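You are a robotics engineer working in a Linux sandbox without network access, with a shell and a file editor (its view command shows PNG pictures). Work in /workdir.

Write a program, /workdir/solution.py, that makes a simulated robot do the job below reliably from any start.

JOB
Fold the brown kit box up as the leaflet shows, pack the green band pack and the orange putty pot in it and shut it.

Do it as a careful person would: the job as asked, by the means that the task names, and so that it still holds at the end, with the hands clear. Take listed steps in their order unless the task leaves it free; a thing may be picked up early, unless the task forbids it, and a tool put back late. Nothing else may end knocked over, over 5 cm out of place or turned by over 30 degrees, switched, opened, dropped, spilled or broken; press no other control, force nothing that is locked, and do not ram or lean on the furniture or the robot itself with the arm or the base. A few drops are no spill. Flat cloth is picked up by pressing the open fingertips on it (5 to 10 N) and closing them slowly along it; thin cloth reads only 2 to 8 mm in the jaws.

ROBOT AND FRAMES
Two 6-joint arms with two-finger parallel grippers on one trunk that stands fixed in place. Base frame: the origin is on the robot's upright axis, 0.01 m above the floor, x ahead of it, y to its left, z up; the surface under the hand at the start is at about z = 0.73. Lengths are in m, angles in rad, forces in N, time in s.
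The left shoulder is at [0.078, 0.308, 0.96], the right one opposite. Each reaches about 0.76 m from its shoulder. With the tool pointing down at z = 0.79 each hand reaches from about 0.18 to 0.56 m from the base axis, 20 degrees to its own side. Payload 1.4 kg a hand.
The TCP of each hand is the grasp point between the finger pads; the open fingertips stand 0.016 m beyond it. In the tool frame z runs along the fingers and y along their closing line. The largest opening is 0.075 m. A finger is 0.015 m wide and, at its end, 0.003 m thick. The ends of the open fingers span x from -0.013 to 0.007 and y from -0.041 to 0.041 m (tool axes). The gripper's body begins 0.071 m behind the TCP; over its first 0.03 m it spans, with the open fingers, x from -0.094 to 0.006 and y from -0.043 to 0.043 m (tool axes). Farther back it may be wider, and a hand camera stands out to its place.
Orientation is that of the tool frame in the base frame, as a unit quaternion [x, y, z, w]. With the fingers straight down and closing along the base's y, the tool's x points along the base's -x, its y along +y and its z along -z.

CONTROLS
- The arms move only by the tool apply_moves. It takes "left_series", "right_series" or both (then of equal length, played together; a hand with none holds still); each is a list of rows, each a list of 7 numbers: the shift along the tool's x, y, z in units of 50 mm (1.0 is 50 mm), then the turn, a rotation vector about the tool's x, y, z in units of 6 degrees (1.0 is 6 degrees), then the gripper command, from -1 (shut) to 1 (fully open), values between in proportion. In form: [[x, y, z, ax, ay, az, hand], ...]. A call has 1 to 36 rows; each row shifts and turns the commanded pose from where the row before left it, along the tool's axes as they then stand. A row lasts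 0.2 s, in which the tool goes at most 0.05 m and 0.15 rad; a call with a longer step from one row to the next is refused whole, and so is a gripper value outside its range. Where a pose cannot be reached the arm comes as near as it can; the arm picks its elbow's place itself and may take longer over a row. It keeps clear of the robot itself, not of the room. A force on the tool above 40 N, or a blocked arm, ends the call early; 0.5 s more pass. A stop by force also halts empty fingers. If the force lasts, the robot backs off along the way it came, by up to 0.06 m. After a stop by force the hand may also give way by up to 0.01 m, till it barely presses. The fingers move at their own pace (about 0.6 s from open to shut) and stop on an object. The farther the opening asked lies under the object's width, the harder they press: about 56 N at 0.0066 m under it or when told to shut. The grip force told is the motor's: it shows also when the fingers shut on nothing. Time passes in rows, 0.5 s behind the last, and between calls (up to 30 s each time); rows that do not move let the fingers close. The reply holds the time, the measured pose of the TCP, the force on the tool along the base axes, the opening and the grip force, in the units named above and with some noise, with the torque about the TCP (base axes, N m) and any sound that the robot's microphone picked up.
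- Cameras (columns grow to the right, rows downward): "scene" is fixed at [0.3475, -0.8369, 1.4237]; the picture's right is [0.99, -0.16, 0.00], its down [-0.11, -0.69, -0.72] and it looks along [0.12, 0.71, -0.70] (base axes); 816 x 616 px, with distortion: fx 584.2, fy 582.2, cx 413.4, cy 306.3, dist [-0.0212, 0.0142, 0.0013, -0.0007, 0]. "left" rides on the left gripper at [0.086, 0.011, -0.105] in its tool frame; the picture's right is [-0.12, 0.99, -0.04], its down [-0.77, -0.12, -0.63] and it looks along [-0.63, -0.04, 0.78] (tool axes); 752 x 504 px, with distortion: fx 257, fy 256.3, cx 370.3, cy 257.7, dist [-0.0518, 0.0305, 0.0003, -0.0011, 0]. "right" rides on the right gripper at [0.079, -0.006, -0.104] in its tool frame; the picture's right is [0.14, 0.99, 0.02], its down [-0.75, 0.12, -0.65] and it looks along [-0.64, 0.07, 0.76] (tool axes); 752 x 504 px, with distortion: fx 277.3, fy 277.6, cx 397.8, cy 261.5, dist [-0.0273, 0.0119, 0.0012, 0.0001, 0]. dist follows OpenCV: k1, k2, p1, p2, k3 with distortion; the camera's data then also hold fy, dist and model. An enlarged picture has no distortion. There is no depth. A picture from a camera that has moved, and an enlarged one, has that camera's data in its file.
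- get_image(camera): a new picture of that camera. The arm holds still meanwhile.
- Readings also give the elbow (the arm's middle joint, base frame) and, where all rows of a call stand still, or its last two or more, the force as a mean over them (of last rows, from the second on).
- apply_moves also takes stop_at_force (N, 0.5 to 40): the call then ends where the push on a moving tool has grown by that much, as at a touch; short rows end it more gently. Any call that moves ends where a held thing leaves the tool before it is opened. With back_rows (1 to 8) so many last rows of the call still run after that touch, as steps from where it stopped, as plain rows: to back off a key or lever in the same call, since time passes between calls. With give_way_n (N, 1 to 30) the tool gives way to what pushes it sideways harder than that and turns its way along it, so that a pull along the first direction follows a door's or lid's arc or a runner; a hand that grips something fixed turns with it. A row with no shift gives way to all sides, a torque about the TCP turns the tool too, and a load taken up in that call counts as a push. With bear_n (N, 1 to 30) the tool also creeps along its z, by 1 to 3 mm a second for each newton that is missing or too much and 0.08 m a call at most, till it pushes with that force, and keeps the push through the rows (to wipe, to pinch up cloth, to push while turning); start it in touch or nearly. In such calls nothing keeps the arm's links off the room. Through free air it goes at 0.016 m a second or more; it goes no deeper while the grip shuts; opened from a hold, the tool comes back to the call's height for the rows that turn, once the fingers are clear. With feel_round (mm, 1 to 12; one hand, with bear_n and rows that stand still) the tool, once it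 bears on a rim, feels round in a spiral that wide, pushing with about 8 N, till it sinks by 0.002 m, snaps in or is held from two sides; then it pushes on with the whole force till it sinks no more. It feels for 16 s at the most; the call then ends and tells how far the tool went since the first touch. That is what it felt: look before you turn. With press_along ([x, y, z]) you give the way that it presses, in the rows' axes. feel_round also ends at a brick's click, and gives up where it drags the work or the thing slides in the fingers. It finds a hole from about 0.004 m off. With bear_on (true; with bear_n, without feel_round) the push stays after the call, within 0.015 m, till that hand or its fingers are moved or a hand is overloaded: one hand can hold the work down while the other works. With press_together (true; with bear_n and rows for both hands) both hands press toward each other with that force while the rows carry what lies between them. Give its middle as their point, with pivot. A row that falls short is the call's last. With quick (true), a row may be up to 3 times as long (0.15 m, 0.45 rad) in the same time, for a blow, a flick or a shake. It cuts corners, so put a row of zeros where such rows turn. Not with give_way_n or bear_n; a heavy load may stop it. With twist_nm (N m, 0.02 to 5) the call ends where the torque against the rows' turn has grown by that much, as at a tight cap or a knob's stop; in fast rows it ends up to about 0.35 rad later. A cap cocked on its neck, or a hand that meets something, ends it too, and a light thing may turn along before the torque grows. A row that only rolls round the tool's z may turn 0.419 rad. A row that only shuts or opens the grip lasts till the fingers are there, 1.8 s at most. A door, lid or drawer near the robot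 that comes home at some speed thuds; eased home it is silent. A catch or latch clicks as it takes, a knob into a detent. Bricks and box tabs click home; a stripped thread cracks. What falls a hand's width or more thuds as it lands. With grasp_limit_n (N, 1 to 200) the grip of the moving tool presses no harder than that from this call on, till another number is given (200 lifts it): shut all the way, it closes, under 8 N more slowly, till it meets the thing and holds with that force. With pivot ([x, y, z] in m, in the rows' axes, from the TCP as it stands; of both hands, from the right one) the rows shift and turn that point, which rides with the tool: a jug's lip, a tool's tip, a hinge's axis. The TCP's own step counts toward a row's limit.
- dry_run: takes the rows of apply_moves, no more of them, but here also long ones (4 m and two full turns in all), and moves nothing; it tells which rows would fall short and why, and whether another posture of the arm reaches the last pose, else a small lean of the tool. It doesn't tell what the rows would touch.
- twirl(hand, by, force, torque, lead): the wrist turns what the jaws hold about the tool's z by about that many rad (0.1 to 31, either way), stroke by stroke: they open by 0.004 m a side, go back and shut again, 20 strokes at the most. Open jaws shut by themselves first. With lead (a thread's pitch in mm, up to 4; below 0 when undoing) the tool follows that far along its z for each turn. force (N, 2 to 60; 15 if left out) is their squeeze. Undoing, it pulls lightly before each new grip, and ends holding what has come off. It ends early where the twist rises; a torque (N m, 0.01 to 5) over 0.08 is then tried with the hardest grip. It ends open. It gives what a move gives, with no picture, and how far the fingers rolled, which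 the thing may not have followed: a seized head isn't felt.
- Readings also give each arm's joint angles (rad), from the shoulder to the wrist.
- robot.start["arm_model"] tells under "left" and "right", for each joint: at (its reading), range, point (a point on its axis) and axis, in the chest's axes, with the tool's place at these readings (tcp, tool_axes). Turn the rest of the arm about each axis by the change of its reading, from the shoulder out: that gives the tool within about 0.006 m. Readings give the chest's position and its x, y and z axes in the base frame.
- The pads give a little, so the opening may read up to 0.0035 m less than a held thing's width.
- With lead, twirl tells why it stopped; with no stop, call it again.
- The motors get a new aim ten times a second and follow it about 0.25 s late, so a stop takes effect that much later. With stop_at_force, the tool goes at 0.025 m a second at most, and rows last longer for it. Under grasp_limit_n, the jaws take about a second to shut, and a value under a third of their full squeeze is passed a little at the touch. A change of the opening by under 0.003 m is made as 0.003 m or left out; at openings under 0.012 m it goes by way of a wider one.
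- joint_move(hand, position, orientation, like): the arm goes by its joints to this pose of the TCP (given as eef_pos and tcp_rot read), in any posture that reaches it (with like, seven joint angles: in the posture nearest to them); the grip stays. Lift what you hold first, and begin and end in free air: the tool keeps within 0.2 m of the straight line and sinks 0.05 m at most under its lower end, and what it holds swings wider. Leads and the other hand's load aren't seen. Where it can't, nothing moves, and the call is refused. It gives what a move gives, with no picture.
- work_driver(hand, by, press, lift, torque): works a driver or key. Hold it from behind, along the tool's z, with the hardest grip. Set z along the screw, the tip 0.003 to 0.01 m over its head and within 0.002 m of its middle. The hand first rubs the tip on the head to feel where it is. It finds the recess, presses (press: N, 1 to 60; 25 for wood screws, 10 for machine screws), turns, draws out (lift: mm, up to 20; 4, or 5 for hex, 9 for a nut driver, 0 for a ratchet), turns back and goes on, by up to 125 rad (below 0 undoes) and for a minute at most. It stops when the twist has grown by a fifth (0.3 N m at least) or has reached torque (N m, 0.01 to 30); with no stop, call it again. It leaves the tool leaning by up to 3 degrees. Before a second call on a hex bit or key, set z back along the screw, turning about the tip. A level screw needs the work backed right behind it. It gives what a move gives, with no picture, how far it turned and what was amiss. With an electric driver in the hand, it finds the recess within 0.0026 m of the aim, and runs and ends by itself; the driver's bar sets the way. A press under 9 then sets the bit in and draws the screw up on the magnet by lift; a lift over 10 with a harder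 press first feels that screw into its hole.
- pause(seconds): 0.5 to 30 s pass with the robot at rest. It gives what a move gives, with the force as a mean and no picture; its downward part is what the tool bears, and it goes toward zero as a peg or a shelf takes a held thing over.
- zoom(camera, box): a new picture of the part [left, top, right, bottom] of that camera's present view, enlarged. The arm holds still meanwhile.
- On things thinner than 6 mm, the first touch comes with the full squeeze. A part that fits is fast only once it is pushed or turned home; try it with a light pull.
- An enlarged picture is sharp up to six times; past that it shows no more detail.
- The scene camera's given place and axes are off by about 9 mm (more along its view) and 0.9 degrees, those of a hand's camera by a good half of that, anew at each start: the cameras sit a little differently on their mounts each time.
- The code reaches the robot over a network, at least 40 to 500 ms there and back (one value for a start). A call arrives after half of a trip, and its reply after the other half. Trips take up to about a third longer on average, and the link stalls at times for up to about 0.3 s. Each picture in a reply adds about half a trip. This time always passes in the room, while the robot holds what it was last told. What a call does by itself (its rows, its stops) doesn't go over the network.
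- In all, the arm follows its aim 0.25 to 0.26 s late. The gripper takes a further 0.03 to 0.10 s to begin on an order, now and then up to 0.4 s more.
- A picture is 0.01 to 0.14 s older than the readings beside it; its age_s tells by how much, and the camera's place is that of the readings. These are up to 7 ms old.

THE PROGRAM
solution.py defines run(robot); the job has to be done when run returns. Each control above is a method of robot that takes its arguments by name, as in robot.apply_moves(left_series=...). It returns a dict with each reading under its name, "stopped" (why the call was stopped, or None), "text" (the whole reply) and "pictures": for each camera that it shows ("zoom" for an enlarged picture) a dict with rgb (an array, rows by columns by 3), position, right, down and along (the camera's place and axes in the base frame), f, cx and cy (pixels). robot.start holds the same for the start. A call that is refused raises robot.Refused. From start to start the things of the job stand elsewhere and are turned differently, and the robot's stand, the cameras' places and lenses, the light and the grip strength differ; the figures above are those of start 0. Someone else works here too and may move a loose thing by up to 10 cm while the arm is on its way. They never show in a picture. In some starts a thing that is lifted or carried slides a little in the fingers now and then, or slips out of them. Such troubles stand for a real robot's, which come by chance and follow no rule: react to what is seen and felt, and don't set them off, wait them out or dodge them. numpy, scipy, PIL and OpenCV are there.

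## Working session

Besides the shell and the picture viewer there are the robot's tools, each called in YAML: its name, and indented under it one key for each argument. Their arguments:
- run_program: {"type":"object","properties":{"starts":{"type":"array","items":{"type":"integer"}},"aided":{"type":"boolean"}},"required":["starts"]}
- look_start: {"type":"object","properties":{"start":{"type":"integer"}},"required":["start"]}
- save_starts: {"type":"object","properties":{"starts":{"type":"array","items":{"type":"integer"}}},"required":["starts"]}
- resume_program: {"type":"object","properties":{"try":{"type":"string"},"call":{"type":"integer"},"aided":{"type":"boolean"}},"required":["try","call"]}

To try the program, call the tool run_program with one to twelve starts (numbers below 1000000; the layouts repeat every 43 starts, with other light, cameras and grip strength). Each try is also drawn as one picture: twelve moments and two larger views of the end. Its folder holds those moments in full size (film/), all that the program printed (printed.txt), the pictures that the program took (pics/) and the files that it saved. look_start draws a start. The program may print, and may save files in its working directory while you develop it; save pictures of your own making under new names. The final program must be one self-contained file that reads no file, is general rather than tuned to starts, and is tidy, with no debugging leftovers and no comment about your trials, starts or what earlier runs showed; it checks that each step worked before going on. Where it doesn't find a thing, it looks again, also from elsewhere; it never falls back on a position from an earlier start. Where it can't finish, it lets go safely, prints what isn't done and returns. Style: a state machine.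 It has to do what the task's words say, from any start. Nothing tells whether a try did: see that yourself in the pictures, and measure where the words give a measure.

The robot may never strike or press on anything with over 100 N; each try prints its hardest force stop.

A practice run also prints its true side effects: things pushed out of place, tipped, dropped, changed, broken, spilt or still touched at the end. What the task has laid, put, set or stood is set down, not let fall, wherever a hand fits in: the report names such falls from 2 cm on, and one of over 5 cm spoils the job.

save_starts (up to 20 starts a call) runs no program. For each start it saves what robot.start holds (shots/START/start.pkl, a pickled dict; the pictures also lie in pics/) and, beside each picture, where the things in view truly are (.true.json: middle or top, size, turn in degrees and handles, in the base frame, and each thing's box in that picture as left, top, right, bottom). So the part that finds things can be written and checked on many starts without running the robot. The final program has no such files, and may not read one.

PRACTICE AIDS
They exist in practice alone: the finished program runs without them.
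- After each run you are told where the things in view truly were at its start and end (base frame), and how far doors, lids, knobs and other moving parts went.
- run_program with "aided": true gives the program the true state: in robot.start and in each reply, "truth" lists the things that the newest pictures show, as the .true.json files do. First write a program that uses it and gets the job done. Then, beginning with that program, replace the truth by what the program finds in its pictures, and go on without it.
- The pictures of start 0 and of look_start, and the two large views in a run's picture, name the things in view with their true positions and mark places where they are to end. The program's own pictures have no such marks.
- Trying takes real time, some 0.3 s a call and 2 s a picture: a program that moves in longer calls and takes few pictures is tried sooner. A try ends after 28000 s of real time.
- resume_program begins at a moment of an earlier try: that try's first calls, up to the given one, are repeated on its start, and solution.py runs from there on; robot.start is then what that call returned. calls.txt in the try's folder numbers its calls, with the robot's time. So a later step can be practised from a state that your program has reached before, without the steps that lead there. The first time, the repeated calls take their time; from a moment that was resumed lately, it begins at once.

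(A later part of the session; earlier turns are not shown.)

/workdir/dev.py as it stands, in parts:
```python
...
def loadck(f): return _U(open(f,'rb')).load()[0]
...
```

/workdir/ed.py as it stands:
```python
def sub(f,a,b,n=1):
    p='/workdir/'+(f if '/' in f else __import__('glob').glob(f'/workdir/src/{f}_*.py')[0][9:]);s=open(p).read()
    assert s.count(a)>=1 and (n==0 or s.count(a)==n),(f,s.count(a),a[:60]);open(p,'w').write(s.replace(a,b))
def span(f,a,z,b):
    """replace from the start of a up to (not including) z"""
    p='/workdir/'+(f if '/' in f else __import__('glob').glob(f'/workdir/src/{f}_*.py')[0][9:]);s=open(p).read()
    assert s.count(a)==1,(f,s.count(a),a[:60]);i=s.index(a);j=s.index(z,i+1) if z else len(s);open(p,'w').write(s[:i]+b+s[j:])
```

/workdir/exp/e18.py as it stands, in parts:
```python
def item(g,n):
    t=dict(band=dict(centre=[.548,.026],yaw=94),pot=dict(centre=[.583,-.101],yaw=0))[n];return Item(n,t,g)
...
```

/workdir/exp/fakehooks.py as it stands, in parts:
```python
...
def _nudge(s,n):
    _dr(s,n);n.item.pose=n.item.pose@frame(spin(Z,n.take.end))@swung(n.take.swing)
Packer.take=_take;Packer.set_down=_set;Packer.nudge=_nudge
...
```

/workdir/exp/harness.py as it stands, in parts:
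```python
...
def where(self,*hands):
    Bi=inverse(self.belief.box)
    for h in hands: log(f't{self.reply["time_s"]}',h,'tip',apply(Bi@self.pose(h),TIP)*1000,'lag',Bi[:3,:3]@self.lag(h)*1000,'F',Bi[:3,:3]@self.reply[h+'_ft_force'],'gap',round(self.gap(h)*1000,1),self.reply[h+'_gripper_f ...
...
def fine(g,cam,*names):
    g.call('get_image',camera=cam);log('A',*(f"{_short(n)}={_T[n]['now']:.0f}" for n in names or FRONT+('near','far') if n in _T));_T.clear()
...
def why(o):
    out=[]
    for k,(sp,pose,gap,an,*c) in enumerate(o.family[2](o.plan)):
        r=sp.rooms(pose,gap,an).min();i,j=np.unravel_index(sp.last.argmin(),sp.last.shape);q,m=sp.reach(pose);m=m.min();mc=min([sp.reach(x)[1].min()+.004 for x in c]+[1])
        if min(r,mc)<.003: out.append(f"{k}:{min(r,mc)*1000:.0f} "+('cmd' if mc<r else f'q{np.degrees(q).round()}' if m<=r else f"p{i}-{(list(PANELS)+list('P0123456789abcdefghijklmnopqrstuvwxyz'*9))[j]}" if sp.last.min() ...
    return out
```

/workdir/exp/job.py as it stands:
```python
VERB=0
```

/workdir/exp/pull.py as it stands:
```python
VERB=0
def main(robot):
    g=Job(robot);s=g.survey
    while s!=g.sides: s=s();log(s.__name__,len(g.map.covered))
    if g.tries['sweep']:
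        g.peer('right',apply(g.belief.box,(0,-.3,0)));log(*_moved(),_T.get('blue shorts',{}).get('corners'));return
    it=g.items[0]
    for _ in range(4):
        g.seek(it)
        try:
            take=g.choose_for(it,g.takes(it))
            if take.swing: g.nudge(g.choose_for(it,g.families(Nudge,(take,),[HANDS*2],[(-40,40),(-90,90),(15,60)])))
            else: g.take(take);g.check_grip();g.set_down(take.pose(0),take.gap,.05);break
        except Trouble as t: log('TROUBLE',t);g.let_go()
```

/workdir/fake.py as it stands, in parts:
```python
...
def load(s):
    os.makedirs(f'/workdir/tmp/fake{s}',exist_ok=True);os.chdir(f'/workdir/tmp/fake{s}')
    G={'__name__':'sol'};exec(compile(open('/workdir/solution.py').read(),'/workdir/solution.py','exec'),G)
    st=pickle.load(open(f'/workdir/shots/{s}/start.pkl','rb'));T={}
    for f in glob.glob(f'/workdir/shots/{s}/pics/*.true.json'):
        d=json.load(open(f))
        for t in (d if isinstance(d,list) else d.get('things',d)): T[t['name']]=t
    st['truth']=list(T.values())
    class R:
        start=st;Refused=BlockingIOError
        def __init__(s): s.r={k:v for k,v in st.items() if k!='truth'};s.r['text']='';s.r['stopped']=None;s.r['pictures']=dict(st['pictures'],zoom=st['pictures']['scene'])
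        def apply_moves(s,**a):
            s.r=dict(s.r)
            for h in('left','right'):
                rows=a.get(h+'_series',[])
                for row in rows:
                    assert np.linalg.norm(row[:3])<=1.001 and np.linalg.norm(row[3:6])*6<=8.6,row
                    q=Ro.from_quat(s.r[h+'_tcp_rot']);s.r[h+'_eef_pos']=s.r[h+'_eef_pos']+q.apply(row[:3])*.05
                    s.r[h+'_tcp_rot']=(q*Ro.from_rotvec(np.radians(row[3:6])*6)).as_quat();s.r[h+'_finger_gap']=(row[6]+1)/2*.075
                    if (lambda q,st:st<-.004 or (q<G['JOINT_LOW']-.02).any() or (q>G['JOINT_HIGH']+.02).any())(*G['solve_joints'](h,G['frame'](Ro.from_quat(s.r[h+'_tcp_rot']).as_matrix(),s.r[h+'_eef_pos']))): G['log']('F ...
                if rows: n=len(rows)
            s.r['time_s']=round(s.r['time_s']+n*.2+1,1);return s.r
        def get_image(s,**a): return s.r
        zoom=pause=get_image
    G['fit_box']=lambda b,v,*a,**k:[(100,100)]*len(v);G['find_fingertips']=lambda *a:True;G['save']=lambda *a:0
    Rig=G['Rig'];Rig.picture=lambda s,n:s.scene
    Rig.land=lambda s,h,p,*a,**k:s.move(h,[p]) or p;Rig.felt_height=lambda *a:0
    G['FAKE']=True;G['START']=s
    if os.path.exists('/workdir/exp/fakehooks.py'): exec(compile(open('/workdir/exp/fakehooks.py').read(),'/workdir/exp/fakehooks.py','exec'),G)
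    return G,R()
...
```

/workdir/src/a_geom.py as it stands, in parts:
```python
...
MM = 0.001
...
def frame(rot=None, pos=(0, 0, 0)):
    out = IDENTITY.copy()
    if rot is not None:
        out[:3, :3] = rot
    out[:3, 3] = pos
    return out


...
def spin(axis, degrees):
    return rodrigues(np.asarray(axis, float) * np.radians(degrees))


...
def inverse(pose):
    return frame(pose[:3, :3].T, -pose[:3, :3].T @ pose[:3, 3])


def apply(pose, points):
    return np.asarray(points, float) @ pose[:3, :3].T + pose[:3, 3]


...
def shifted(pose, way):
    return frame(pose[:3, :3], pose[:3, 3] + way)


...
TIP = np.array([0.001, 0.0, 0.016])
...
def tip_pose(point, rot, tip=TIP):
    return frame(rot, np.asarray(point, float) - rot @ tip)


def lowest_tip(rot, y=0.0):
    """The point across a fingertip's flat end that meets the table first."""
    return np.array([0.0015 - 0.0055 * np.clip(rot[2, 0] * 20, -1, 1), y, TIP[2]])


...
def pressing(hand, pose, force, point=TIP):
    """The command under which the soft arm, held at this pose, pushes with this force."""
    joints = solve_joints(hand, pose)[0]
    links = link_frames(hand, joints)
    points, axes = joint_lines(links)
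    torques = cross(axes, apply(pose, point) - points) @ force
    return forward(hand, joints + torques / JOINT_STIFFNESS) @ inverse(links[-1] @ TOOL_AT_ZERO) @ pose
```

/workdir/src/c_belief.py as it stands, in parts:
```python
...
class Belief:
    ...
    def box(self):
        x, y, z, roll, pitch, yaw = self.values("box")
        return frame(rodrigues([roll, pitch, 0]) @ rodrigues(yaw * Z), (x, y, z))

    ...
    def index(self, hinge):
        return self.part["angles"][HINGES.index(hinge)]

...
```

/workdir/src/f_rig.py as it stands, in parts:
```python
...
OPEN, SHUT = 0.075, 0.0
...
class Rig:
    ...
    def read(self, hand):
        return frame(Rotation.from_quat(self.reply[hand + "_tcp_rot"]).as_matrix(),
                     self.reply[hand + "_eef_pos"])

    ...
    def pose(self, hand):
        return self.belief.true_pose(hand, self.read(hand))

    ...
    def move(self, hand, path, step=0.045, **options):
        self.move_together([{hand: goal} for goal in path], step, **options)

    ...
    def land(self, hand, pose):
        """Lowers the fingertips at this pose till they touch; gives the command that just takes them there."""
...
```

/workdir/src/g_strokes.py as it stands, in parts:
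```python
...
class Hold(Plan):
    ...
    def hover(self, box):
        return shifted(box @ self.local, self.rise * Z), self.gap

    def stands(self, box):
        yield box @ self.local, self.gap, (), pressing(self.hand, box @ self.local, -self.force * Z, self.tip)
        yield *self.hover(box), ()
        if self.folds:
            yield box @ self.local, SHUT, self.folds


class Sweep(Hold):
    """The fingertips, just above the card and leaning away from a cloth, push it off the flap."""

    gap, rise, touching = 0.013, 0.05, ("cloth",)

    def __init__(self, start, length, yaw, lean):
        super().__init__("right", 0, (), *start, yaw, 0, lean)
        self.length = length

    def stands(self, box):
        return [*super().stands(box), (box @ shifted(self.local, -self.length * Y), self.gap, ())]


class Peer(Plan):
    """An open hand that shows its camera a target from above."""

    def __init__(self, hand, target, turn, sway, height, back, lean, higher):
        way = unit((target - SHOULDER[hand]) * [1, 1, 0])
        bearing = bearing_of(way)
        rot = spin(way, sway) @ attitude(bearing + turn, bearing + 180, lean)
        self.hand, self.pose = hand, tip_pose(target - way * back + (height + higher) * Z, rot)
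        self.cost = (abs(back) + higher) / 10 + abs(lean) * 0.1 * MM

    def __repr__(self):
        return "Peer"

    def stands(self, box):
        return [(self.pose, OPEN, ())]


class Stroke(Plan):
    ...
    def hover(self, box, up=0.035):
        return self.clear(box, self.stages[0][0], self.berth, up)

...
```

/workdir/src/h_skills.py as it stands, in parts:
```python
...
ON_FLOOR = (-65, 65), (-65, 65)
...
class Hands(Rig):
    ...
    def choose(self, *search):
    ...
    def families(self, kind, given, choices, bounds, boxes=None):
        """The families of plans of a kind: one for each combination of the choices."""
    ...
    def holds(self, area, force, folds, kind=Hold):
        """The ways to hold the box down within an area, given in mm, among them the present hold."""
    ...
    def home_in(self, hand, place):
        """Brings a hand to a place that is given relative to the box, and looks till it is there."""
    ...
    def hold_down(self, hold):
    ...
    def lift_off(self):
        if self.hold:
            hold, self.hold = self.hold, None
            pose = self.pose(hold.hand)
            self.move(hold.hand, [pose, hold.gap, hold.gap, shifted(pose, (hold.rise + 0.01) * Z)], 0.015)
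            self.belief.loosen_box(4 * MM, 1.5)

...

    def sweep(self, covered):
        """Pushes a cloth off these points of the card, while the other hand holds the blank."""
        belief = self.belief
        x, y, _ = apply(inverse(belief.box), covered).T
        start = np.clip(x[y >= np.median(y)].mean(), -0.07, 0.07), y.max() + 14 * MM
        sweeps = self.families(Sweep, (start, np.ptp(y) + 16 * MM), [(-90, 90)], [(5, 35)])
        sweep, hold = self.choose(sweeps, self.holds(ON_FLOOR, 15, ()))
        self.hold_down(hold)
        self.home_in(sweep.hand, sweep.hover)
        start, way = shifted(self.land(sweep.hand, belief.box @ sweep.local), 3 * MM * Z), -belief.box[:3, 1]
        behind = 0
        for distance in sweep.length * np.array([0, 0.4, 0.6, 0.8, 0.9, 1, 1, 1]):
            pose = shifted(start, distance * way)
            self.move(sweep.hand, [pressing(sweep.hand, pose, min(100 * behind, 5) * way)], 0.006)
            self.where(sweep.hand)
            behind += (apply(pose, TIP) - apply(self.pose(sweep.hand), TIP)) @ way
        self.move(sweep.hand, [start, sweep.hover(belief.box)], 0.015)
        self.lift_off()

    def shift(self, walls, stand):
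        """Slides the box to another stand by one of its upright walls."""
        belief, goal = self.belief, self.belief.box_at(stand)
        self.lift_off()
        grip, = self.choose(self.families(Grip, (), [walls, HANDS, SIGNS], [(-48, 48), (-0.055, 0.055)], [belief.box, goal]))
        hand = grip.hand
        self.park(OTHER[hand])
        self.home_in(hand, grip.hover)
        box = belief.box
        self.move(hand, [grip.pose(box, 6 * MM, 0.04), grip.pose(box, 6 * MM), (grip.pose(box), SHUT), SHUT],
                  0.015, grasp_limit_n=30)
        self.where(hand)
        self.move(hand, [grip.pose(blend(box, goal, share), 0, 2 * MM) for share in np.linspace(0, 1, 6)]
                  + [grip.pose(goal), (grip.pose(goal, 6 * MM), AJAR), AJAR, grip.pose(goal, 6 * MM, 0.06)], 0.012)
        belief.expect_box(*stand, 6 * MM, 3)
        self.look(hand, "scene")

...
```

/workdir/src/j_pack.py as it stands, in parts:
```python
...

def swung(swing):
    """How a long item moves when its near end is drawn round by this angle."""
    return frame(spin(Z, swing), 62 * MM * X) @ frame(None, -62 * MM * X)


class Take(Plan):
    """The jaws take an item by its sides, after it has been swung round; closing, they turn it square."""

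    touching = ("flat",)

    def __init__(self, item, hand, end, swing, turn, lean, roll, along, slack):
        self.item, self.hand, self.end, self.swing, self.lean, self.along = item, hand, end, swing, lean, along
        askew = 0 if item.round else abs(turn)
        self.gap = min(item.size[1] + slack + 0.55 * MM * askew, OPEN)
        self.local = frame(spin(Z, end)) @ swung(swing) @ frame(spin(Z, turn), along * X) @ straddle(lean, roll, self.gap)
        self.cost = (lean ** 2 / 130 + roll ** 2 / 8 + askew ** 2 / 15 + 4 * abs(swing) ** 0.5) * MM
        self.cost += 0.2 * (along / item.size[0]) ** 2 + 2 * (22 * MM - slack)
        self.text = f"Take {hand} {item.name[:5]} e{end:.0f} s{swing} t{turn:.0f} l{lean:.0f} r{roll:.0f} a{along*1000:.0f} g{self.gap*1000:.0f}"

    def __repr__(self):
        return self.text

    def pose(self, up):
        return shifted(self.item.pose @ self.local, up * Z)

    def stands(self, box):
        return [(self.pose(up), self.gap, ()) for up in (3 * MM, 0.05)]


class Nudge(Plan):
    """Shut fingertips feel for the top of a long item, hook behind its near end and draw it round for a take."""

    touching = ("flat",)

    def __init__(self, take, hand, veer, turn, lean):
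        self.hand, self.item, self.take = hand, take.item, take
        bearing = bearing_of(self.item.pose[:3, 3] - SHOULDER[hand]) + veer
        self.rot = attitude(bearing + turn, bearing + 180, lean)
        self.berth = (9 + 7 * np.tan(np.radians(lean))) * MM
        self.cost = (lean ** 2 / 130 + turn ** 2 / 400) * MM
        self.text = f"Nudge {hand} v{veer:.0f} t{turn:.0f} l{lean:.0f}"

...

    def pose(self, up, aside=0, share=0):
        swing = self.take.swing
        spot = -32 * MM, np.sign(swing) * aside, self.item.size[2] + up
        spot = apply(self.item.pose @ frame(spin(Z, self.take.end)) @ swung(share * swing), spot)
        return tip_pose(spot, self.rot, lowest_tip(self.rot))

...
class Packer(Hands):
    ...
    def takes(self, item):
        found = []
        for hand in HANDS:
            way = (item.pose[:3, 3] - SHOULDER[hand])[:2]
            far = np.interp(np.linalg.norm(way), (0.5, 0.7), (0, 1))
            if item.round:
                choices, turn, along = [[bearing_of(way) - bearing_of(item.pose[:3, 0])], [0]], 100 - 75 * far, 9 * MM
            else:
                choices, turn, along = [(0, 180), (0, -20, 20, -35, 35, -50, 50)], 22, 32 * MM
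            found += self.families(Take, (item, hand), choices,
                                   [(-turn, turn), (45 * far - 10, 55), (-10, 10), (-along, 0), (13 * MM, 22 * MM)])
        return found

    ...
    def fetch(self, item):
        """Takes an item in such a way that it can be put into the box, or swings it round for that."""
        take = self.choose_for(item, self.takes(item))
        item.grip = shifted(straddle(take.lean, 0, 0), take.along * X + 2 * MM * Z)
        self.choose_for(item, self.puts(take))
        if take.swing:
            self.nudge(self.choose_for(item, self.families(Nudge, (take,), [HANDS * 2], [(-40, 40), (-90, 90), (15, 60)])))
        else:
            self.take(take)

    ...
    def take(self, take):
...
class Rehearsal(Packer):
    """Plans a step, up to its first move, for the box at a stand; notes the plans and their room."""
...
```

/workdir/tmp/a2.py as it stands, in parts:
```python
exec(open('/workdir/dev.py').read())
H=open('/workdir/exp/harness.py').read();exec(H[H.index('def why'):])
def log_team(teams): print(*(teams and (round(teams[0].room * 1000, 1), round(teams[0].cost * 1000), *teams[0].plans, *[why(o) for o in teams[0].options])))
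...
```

View /workdir/tmp/m.png

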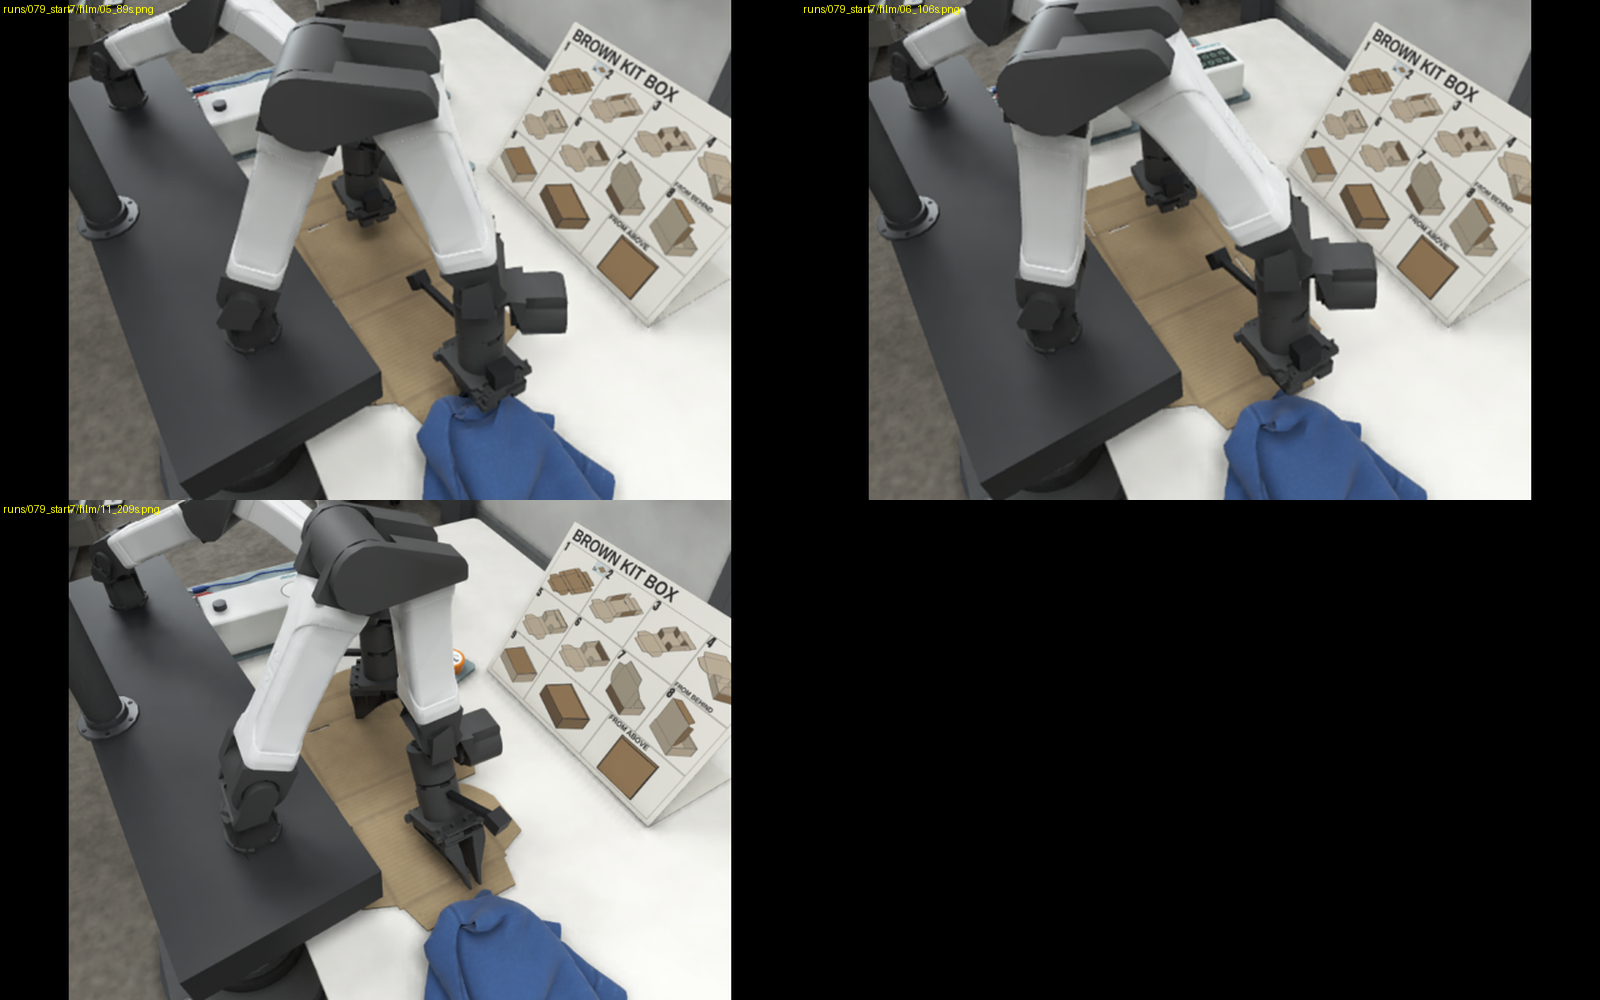

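```bash
cd /workdir && cat > tmp/e4.py <<'E'
import sys;sys.path.insert(0,'/workdir')
from ed import *
span('g','class Sweep(Hold):','class Peer(Plan):','''class Sweep(Hold):
    """Parted fingers, just above the card and leaning away from a cloth, gather it up and draw it off the flap."""

    gap, rise, touching = 0.055, 0.05, ("cloth",)

    def __init__(self, start, length, *attitude):
        super().__init__("right", 0, (), *start, *attitude)
        self.length = length

    def stands(self, box):
        return [*super().stands(box), (box @ shifted(self.local, -self.length * Y), self.gap, ())]


''')
span('h','    def sweep(self, covered):','    def shift(self','''    def sweep(self, covered):
        """Takes a cloth off these points of the card, while the other hand holds the blank."""
        belief = self.belief
        x, y, _ = apply(inverse(belief.box), covered).T
        start = np.clip(x[y >= np.median(y)].mean(), -0.06, 0.06), y.max() + 8 * MM
        sweeps = self.families(Sweep, (start, np.ptp(y) + 6 * MM), [], [(60, 120), (-5, 5), (15, 40)])
        sweep, hold = self.choose(sweeps, self.holds(ON_FLOOR, 15, ()))
        hand = sweep.hand
        self.hold_down(hold)
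        self.home_in(hand, sweep.hover)
        start, way = shifted(self.land(hand, belief.box @ sweep.local), 2 * MM * Z), -belief.box[:3, 1]
        edge = shifted(start, sweep.length * way)
        self.move(hand, [start, edge, SHUT, SHUT], 0.006, grasp_limit_n=30)
        self.where(hand)
        fine(self,hand,'flap')
        end, behind = shifted(edge, (sweep.length + 6 * MM) * way + 4 * MM * Z), 0
        for _ in range(4):
            self.move(hand, [pressing(hand, end, min(120 * behind, 8) * way)], 0.005)
            self.where(hand)
            behind += (apply(end, TIP) - apply(self.pose(hand), TIP)) @ way
        fine(self,hand,'flap')
        self.move(hand, [end, sweep.gap, sweep.gap, sweep.gap, shifted(start, 5 * MM * Z), sweep.hover(belief.box)], 0.012)
        self.lift_off()

''')
span('j','def swung(swing):','class Take(Plan):','')
sub('j','after it has been swung round;','after it has been drawn aside;')
sub('j','''    def __init__(self, item, hand, end, swing, turn, lean, roll, along, slack):
        self.item, self.hand, self.end, self.swing, self.lean, self.along = item, hand, end, swing, lean, along''','''    def __init__(self, item, hand, end, aside, turn, lean, roll, along, slack):
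        self.item, self.hand, self.aside, self.lean, self.along = item, hand, aside, lean, along''')
sub('j','frame(spin(Z, end)) @ swung(swing) @ frame(spin(Z, turn), along * X)','frame(spin(Z, end), aside * Y) @ frame(spin(Z, turn), along * X)')
sub('j','4 * abs(swing) ** 0.5) * MM','3.5 * abs(aside / MM) ** 0.5) * MM')
sub('j','s{swing} t','s{aside*1000:.0f} t')
sub('j','hook behind its near end and draw it round for a take.','hook behind it and draw it to where it can be taken.')
span('j','    def pose(self, up, aside=0, share=0):','    def stands(self, box):\n        return [(pose, SHUT','''    def pose(self, up, aside=0):
        return tip_pose(apply(self.item.pose, (0, aside, self.item.size[2] + up)), self.rot, lowest_tip(self.rot))

    def path(self):
        behind = -np.sign(self.aside) * (self.item.size[1] / 2 + self.berth)
        end = behind + self.aside + np.sign(self.aside) * 6 * MM
        return [self.pose(up * MM, aside) for up, aside in ((8, 0), (8, behind), (-12, behind), (-12, end), (40, end))]

''')
sub('j','self.hand, self.item, self.take = hand, take.item, take','self.hand, self.item, self.aside = hand, take.item, take.aside')
sub('j','(0, -20, 20, -35, 35, -50, 50)],','np.array([0, 35, 85, 130, -40]) * MM * nearer],')
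sub('j','''            else:
                choices''','''            else:
                nearer = -np.sign(item.pose[0, 1])
                choices''')
sub('j','or swings it round for that.','or first draws it aside for that.')
sub('j','if take.swing:','if take.aside:')
sub('exp/pull.py','if take.swing:','if take.aside:')
sub('exp/pull.py','else: g.take(take)','else: it.grip=take.local;g.take(take)')
sub('exp/fakehooks.py','frame(spin(Z,n.take.end))@swung(n.take.swing)','frame(None,n.aside*Y)')
E
python3 tmp/e4.py && ./mk exp/job.py && for p in 0,0,0 0,0,30; do PACK=$p ./F 12 10 3 5 | cut -c1-420; done
cat > tmp/a3.py <<'E'
exec(open('/workdir/dev.py').read())
H=open('/workdir/exp/harness.py').read();exec(H[H.index('def why'):])
def log_team(teams): print(*(teams and (round(teams[0].room * 1000, 1), round(teams[0].cost * 1000), *teams[0].plans, *[why(o) for o in teams[0].options])))
for s in(1,7):
    g=loadck(f'runs/077_start{s}/ck021.pkl');Rehearsal(g,g.belief.stand,lambda h:h.sweep(g.map.covered))
E
python3 tmp/a3.py; python3 tmp/a2.py
```

```text
12 cpu18 t138 n60 short0 shifts0 4 6 8 -2 -2 -1 -0 -1 -1 -1 -4 6 3
10 cpu12 t195 n65 short0 shifts0 7 8 1 2 1 3
3 cpu31 t234 n77 short0 shifts2 3 4 -2 -1 2 -0 2 2 2 -0 1 2 3 3
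5 cpu8 t135 n58 short0 shifts0 10 12 8 8 8 3
-- 12
stand [395 -4 3] 4.3 1;Take left green e180 s-130 t-7 l25 r-9 a-3 g72;Nudge left v4 t1 l53;stand [395 -4 3] 5.8 1;Take left green e180 s-0 t0 l9 r-6 a-16 g68;8.5 2 Put left 29,6 y-82 l9 r0;stand [395 -4 3] -1.7 1;stand [395 -4 3] -1.5 1;stand [ 400 -103 3] -1.4 1;stand [391 57 3] -0.4 2;stand [ 403 -173 3] -0.6 1;stand [ 400 -103 28] -1.4 1;stand [ 403 -173 -22] -1.0 1;stand [ 406 -233 3] -4.4 1;Take left orang e-191

-- 10
stand [385 -86 3] 7.4 0;Take right orang e77 s0 t0 l40 r0 a-2 g75;7.6 6 Put right 41,-4 y-3 l27 r-0;stand [385 -86 3] 0.9 0;Take right green e180 s-130 t-3 l39 r-2 a-2 g70;Nudge right v18 t59 l59;stand [385 -86 3] 1.8 0;Take right green e180 s-0 t-3 l33 r-4 a-4 g70;1.4 11 Put right -27,-6 y-65 l25 r-2;stand [385 -86 3] 2.9 0;

-- 3
stand [385 -11 3] 3.2 0;Take left orang e129 s0 t-10 l51 r3 a-3 g75;3.6 13 Put left 28,-8 y-0 l35 r0;stand [385 -11 3] -1.5 0;stand [385 -11 3] -1.4 0;stand [ 385 -111 3] 1.6 0;stand [360 48 3] -0.1 0;stand [ 385 -181 3] 1.8 0;Take left green e0 s-130 t4 l16 r2 a0 g70;Nudge left v3 t1 l41;stand [385 -11 3] 2.3 0;stand [ 385 -111 3] 2.1 0;stand [360 48 3] -0.2 0;stand [ 385 -181 3] 1.3 0;Take left green e0 s-35 t-2 l9

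-- 5
stand [385 76 3] 9.8 0;Take left orang e-11 s0 t-28 l28 r1 a-1 g75;11.9 1 Put left 41,-4 y-2 l25 r-0;stand [385 76 3] 7.7 0;Take left green e0 s35 t-1 l5 r-5 a0 g69;Nudge left v-5 t-2 l32;stand [385 76 3] 7.7 0;Take left green e0 s0 t-1 l-1 r-4 a-3 g68;7.7 3 Put left -31,7 y-93 l3 r-1;stand [385 76 3] 3.2 0;

12 cpu20 t196 n70 short0 shifts2 -0 4 -2 -2 2 2 2 2 3 3
10 cpu8 t176 n65 short0 shifts0 7 8 6 8 8 3
3 cpu8 t129 n54 short0 shifts0 7 8 2 1 3
5 cpu8 t128 n58 short0 shifts0 10 13 8 8 8 3
-- 12
stand [395 -4 3] -0.5 1;Take left orang e139 s0 t-6 l54 r7 a-7 g75;4.2 16 Put left -29,3 y14 l35 r-0;stand [395 -4 3] -1.6 1;stand [395 -4 3] -1.6 1;stand [ 400 -103 3] 2.2 1;Take left green e0 s-130 t11 l25 r3 a0 g74;Nudge left v11 t4 l51;stand [395 -4 3] 2.2 1;stand [ 400 -103 3] 2.0 1;Take left green e0 s-0 t8 l23 r6 a0 g73;1.8 11 Put left 38,-6 y-84 l24 r2;stand [395 -4 3] 3.1 1;stand [395 -4 -7] 3.1 1;

-- 10
stand [385 -86 3] 7.4 0;Take right orang e47 s0 t0 l40 r0 a-2 g75;7.6 6 Put right 41,-4 y-3 l27 r-0;stand [385 -86 3] 6.4 0;Take left green e0 s-85 t6 l46 r1 a0 g71;Nudge right v16 t74 l59;stand [385 -86 3] 7.9 0;Take left green e0 s-0 t6 l46 r2 a0 g71;8.5 6 Put left -30,3 y-96 l35 r-1;stand [385 -86 3] 3.1 0;

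-- 3
stand [385 -11 3] 7.1 0;Take left green e0 s-0 t14 l35 r2 a0 g75;7.6 3 Put left 33,-1 y-69 l34 r1;stand [385 -11 3] 2.0 0;Take right orang e152 s0 t2 l50 r1 a-3 g75;0.8 16 Put right -22,-12 y-3 l35 r1;stand [385 -11 3] 3.2 0;

-- 5
stand [385 76 3] 10.5 0;Take left orang e-41 s0 t16 l27 r-0 a-2 g75;12.6 1 Put left 41,-3 y-1 l25 r-0;stand [385 76 3] 7.8 0;Take left green e180 s85 t2 l13 r0 a-2 g69;Nudge left v21 t11 l30;stand [385 76 3] 8.2 0;Take left green e180 s0 t0 l13 r-0 a-0 g68;7.8 3 Put left -30,6 y-95 l14 r-0;stand [385 76 3] 3.2 0;

5.2 21 Hold right [  15. -305.] lean [ 1. 28.] x [-0.04 -0.87] Hold left [-41.  45.] lean [-3.  2.] x [-0.93 -0.36] [] []
5.4 18 Hold right [   8. -308.] lean [ 5. 23.] x [-0.15 -0.9 ] Hold left [27. 58.] lean [0. 1.] x [-0.97  0.25] [] []
5.0 9 Poke right lid at1 f-1 p6 s0.2 g0 Clamp left front at-17 f1 p-4 l5 g32 [] []
2.6 11 Poke right lid at0 f-1 p-3 s-0.1 g0 Clamp left front at-26 f1 p-6 l3 g32 ['1:3 p8-flap'] []
-1.6 16 Poke right lid at-0 f-1 p2 s0.0 g0 Clamp left front at8 f1 p5 l9 g32 ['1:-2 p7-flap'] []
1.6 11 Poke right lid at-0 f-1 p-2 s-0.0 g0 Clamp left front at-21 f1 p-4 l4 g32 ['1:2 p8-flap'] []
4.8 8 Poke right lid at0 f-1 p-3 s-0.1 g0 Clamp left front at-19 f1 p-2 l4 g32 [] []
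```

```bash
cd /workdir && ls && wc src/* && cat mk && cat exp/pull.py && cat exp/job.py && cat exp/harness.py
```

```text
F
L
P
__pycache__
dev.py
ed.py
exp
fake.py
last
mk
montage.py
old
pics
runs
shots
solution.py
src
start0
tmp
   218   1046   7888 src/a_geom.py
    72    410   3229 src/b_box.py
   246   1176  10795 src/c_belief.py
   225   1551  12412 src/d_fit.py
   220   1245  10538 src/e_room.py
   218   1108  10733 src/f_rig.py
   353   2008  15545 src/g_strokes.py
   478   2624  24323 src/h_skills.py
   214   1453  12029 src/i_table.py
   282   1552  13060 src/j_pack.py
   303   1596  14493 src/k_job.py
  2829  15769 135045 total
#!/bin/bash
cd /workdir; cat src/[a-z]_*.py exp/harness.py $1 > solution.py; echo "CK='$2'" >> solution.py; python3 -m py_compile solution.py
VERB=0
def main(robot):
    g=Job(robot);s=g.survey
    while s!=g.sides: s=s();log(s.__name__,len(g.map.covered))
    if g.tries['sweep']:
        g.peer('right',apply(g.belief.box,(0,-.3,0)));log(*_moved(),_T.get('blue shorts',{}).get('corners'));return
    it=g.items[0]
    for _ in range(4):
        g.seek(it)
        try:
            take=g.choose_for(it,g.takes(it))
            if take.aside: g.nudge(g.choose_for(it,g.families(Nudge,(take,),[HANDS*2],[(-40,40),(-90,90),(15,60)])))
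            else: it.grip=take.local;g.take(take);g.check_grip();g.set_down(take.pose(0),take.gap,.05);break
        except Trouble as t: log('TROUBLE',t);g.let_go()
VERB=0


import pickle, os, time, traceback, copy, base64
np.set_printoptions(precision=1,suppress=True,linewidth=200)
VERB=1;SHOW=None
_log=open('log.txt','w');_N=[0];_T={}
def log(*a): print(f'#{_N[0]}',*a,file=_log,flush=True)
_NAMES={'right side':'near','left side':'far','back wall':'back','front wall':'front','wall top':'rim','inner wall':'inner','lid':'lid','lid flap':'flap','right lid wing':'near wing','left lid wing':'far wing','right back ear':'near back ear','left back ear':'far back ear','right front ear':'near front ear','left front ear':'far front ear','brown kit box':'B'}
def _short(n): return ''.join(w[0] for w in n.split()) if ' ' in n else n
_S={}
def _new(n,v):
    if abs(_S.get(n,0)-v)>2: _S[n]=v;return True
def _truth(r):
    T={}
    for t in r.get('truth') or []:
        n=t['name'].replace('brown kit box ','');T[_NAMES.get(n,n)]=t
    return T
_call=Rig.call
def call(self,control,**a):
    r=_call(self,control,**a);_N[0]+=1
    if control in('get_image','zoom'): _T.update(_truth(r))
    elif control!='dry_run':
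        ex=[l for l in r['text'].split('\n') if not l.startswith(('stops so','left_','right_','time_s','chest','left joints','right joints'))]
        if ex or r['stopped']: log('TEXT',r['stopped'],ex)
    return r
Rig.call=call
def where(self,*hands):
    Bi=inverse(self.belief.box)
    for h in hands: log(f't{self.reply["time_s"]}',h,'tip',apply(Bi@self.pose(h),TIP)*1000,'lag',Bi[:3,:3]@self.lag(h)*1000,'F',Bi[:3,:3]@self.reply[h+'_ft_force'],'gap',round(self.gap(h)*1000,1),self.reply[h+'_gripper_force'],'tilt',np.degrees((Bi@self.pose(h))[:2,2]*-1))
Rig.where=where
def _vget(self):
    d={k:v for k,v in self.__dict__.items() if k not in('smooth','debug','rgb','hidden','contrast')}
    d['jpg']=cv2.imencode('.jpg',self.rgb,[cv2.IMWRITE_JPEG_QUALITY,96,cv2.IMWRITE_JPEG_SAMPLING_FACTOR,cv2.IMWRITE_JPEG_SAMPLING_FACTOR_444])[1];d['hid']=cv2.imencode('.png',self.hidden)[1];return d
def _vset(d):
    v=View.__new__(View);d=dict(d);v.rgb=cv2.imdecode(d.pop('jpg'),1);v.hidden=cv2.imdecode(d.pop('hid'),0);v.__dict__.update(d);v.smooth=cv2.GaussianBlur(v.rgb.astype(np.float32),(0,0),0.8)+8;return v
def report(belief,views,folds,share,found):
    pickle.dump(dict(belief=copy.deepcopy(belief.__dict__),views=[_vget(v) for v in views],truth=dict(_T),folds=folds),open(f'fit{_N[0]:03d}.pkl','wb'))
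    A=found.angles
    s=' '.join(f"{_short(n)}={A[n]:.0f}"+(f"~{found.doubt(n):.0f}" if found.doubt(n)>3 else '')+(f"/{_T[n]['now']:.0f}" if n in _T else '') for n in HINGES if n in folds or n in _T and abs(A[n]-_T[n]['now'])>4)
    b=_T.get('B')
    log('fit',''.join(v.name[0] for v in views),f'{share:.2f}',(found.box[:2,3]*1000).round(0),f'{found.yaw:.0f}',*(['d',((found.box[:3,3]-b['centre'])*1000).round(0),round((found.yaw-b['yaw'])%360-180),f"tilt{b['tilt']}" if b['tilt'] else ''] if b else []),s,*_moved())
    _T.clear()
def _moved():
    t=_T.get('blue shorts')
    if t:
        c=np.array(t['centre'][:2])*1000;_S.setdefault('sh0',c)
        if np.abs(c-_S.setdefault('sh',c)).max()>4: _S['sh']=c;yield f"SHORTS {c-_S['sh0']}"
def report_item(item,pose,share):
    t=_T.get(item.name)
    if pose is not None: log('item',item.name[:5],round(share,2),(pose[:3,3]*1000).round(),round(bearing_of(pose[:3,0])),*([np.array(t['centre'])*1000,t['yaw'],t.get('tilt')] if t else []))
def checkpoint(g,state):
    g.state=state and state.__name__;g.__dict__.pop('survey',0);save(g,g.state)
    if g.state==globals().get('UNTIL',0): raise SystemExit
class _P(pickle.Pickler):
    def persistent_id(s,o):
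        if o is _ROBOT[0]: return ('robot',)
        if isinstance(o,View): return ('view',_vget(o))
        if isinstance(o,type) and globals().get(o.__name__) is o and o.__module__==__name__: return ('cls',o.__name__)
class _U(pickle.Unpickler):
    def persistent_load(s,p): return _ROBOT[0] if p[0]=='robot' else _vset(p[1]) if p[0]=='view' else globals()[p[1]]
_ROBOT=[None]
def save(obj,tag=''):
    with open(f'ck{_N[0]:03d}.pkl','wb') as f: _P(f).dump((obj,_N[0]))
    log('CK',tag,f't{obj.reply["time_s"]:.0f}')
def restore(robot,path):
    _ROBOT[0]=robot;obj,_N[0]=_U(open('/workdir/runs/'+path,'rb')).load();return obj
def run(robot):
    _ROBOT[0]=robot
    try: main(robot)
    except SystemExit: pass
    except Exception: log(traceback.format_exc())
def main(robot):
    if 'FAKE' in globals() or not CK: g=Job(robot)
    else:
        g=restore(robot,CK);g.call('pause',seconds=.5);g.survey=getattr(g,g.state)
    g.run()
def ang(g,*cams):
    if not VERB: return
    for c in cams: g.call('get_image',camera=c)
    s=' '.join(f"{_short(n)}={_T[n]['now']:.1f}" for n in HINGES if n in _T and _new(n,_T[n]['now']));_T.clear();log(f't{g.reply["time_s"]}',s)
def fine(g,cam,*names):
    g.call('get_image',camera=cam);log('A',*(f"{_short(n)}={_T[n]['now']:.0f}" for n in names or FRONT+('near','far') if n in _T));_T.clear()
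_REH=[0];_ri=Rehearsal.__init__
def _rinit(*a):
    _REH[0]=1
    try: _ri(*a)
    finally: _REH[0]=0
Rehearsal.__init__=_rinit
def log_team(teams):
    if not _REH[0] or 'FAKE' in globals() and teams and teams[0].room<0: log('rehearsed' if _REH[0] else 'roomiest', *(teams and (round(teams[0].room * 1000, 1), round(teams[0].cost * 1000), *teams[0].plans, *[why(o) for o in teams[0].options if teams[0].room < 0])))
def why(o):
    out=[]
    for k,(sp,pose,gap,an,*c) in enumerate(o.family[2](o.plan)):
        r=sp.rooms(pose,gap,an).min();i,j=np.unravel_index(sp.last.argmin(),sp.last.shape);q,m=sp.reach(pose);m=m.min();mc=min([sp.reach(x)[1].min()+.004 for x in c]+[1])
        if min(r,mc)<.003: out.append(f"{k}:{min(r,mc)*1000:.0f} "+('cmd' if mc<r else f'q{np.degrees(q).round()}' if m<=r else f"p{i}-{(list(PANELS)+list('P0123456789abcdefghijklmnopqrstuvwxyz'*9))[j]}" if sp.last.min()<=r else 'table'))
    return out
```

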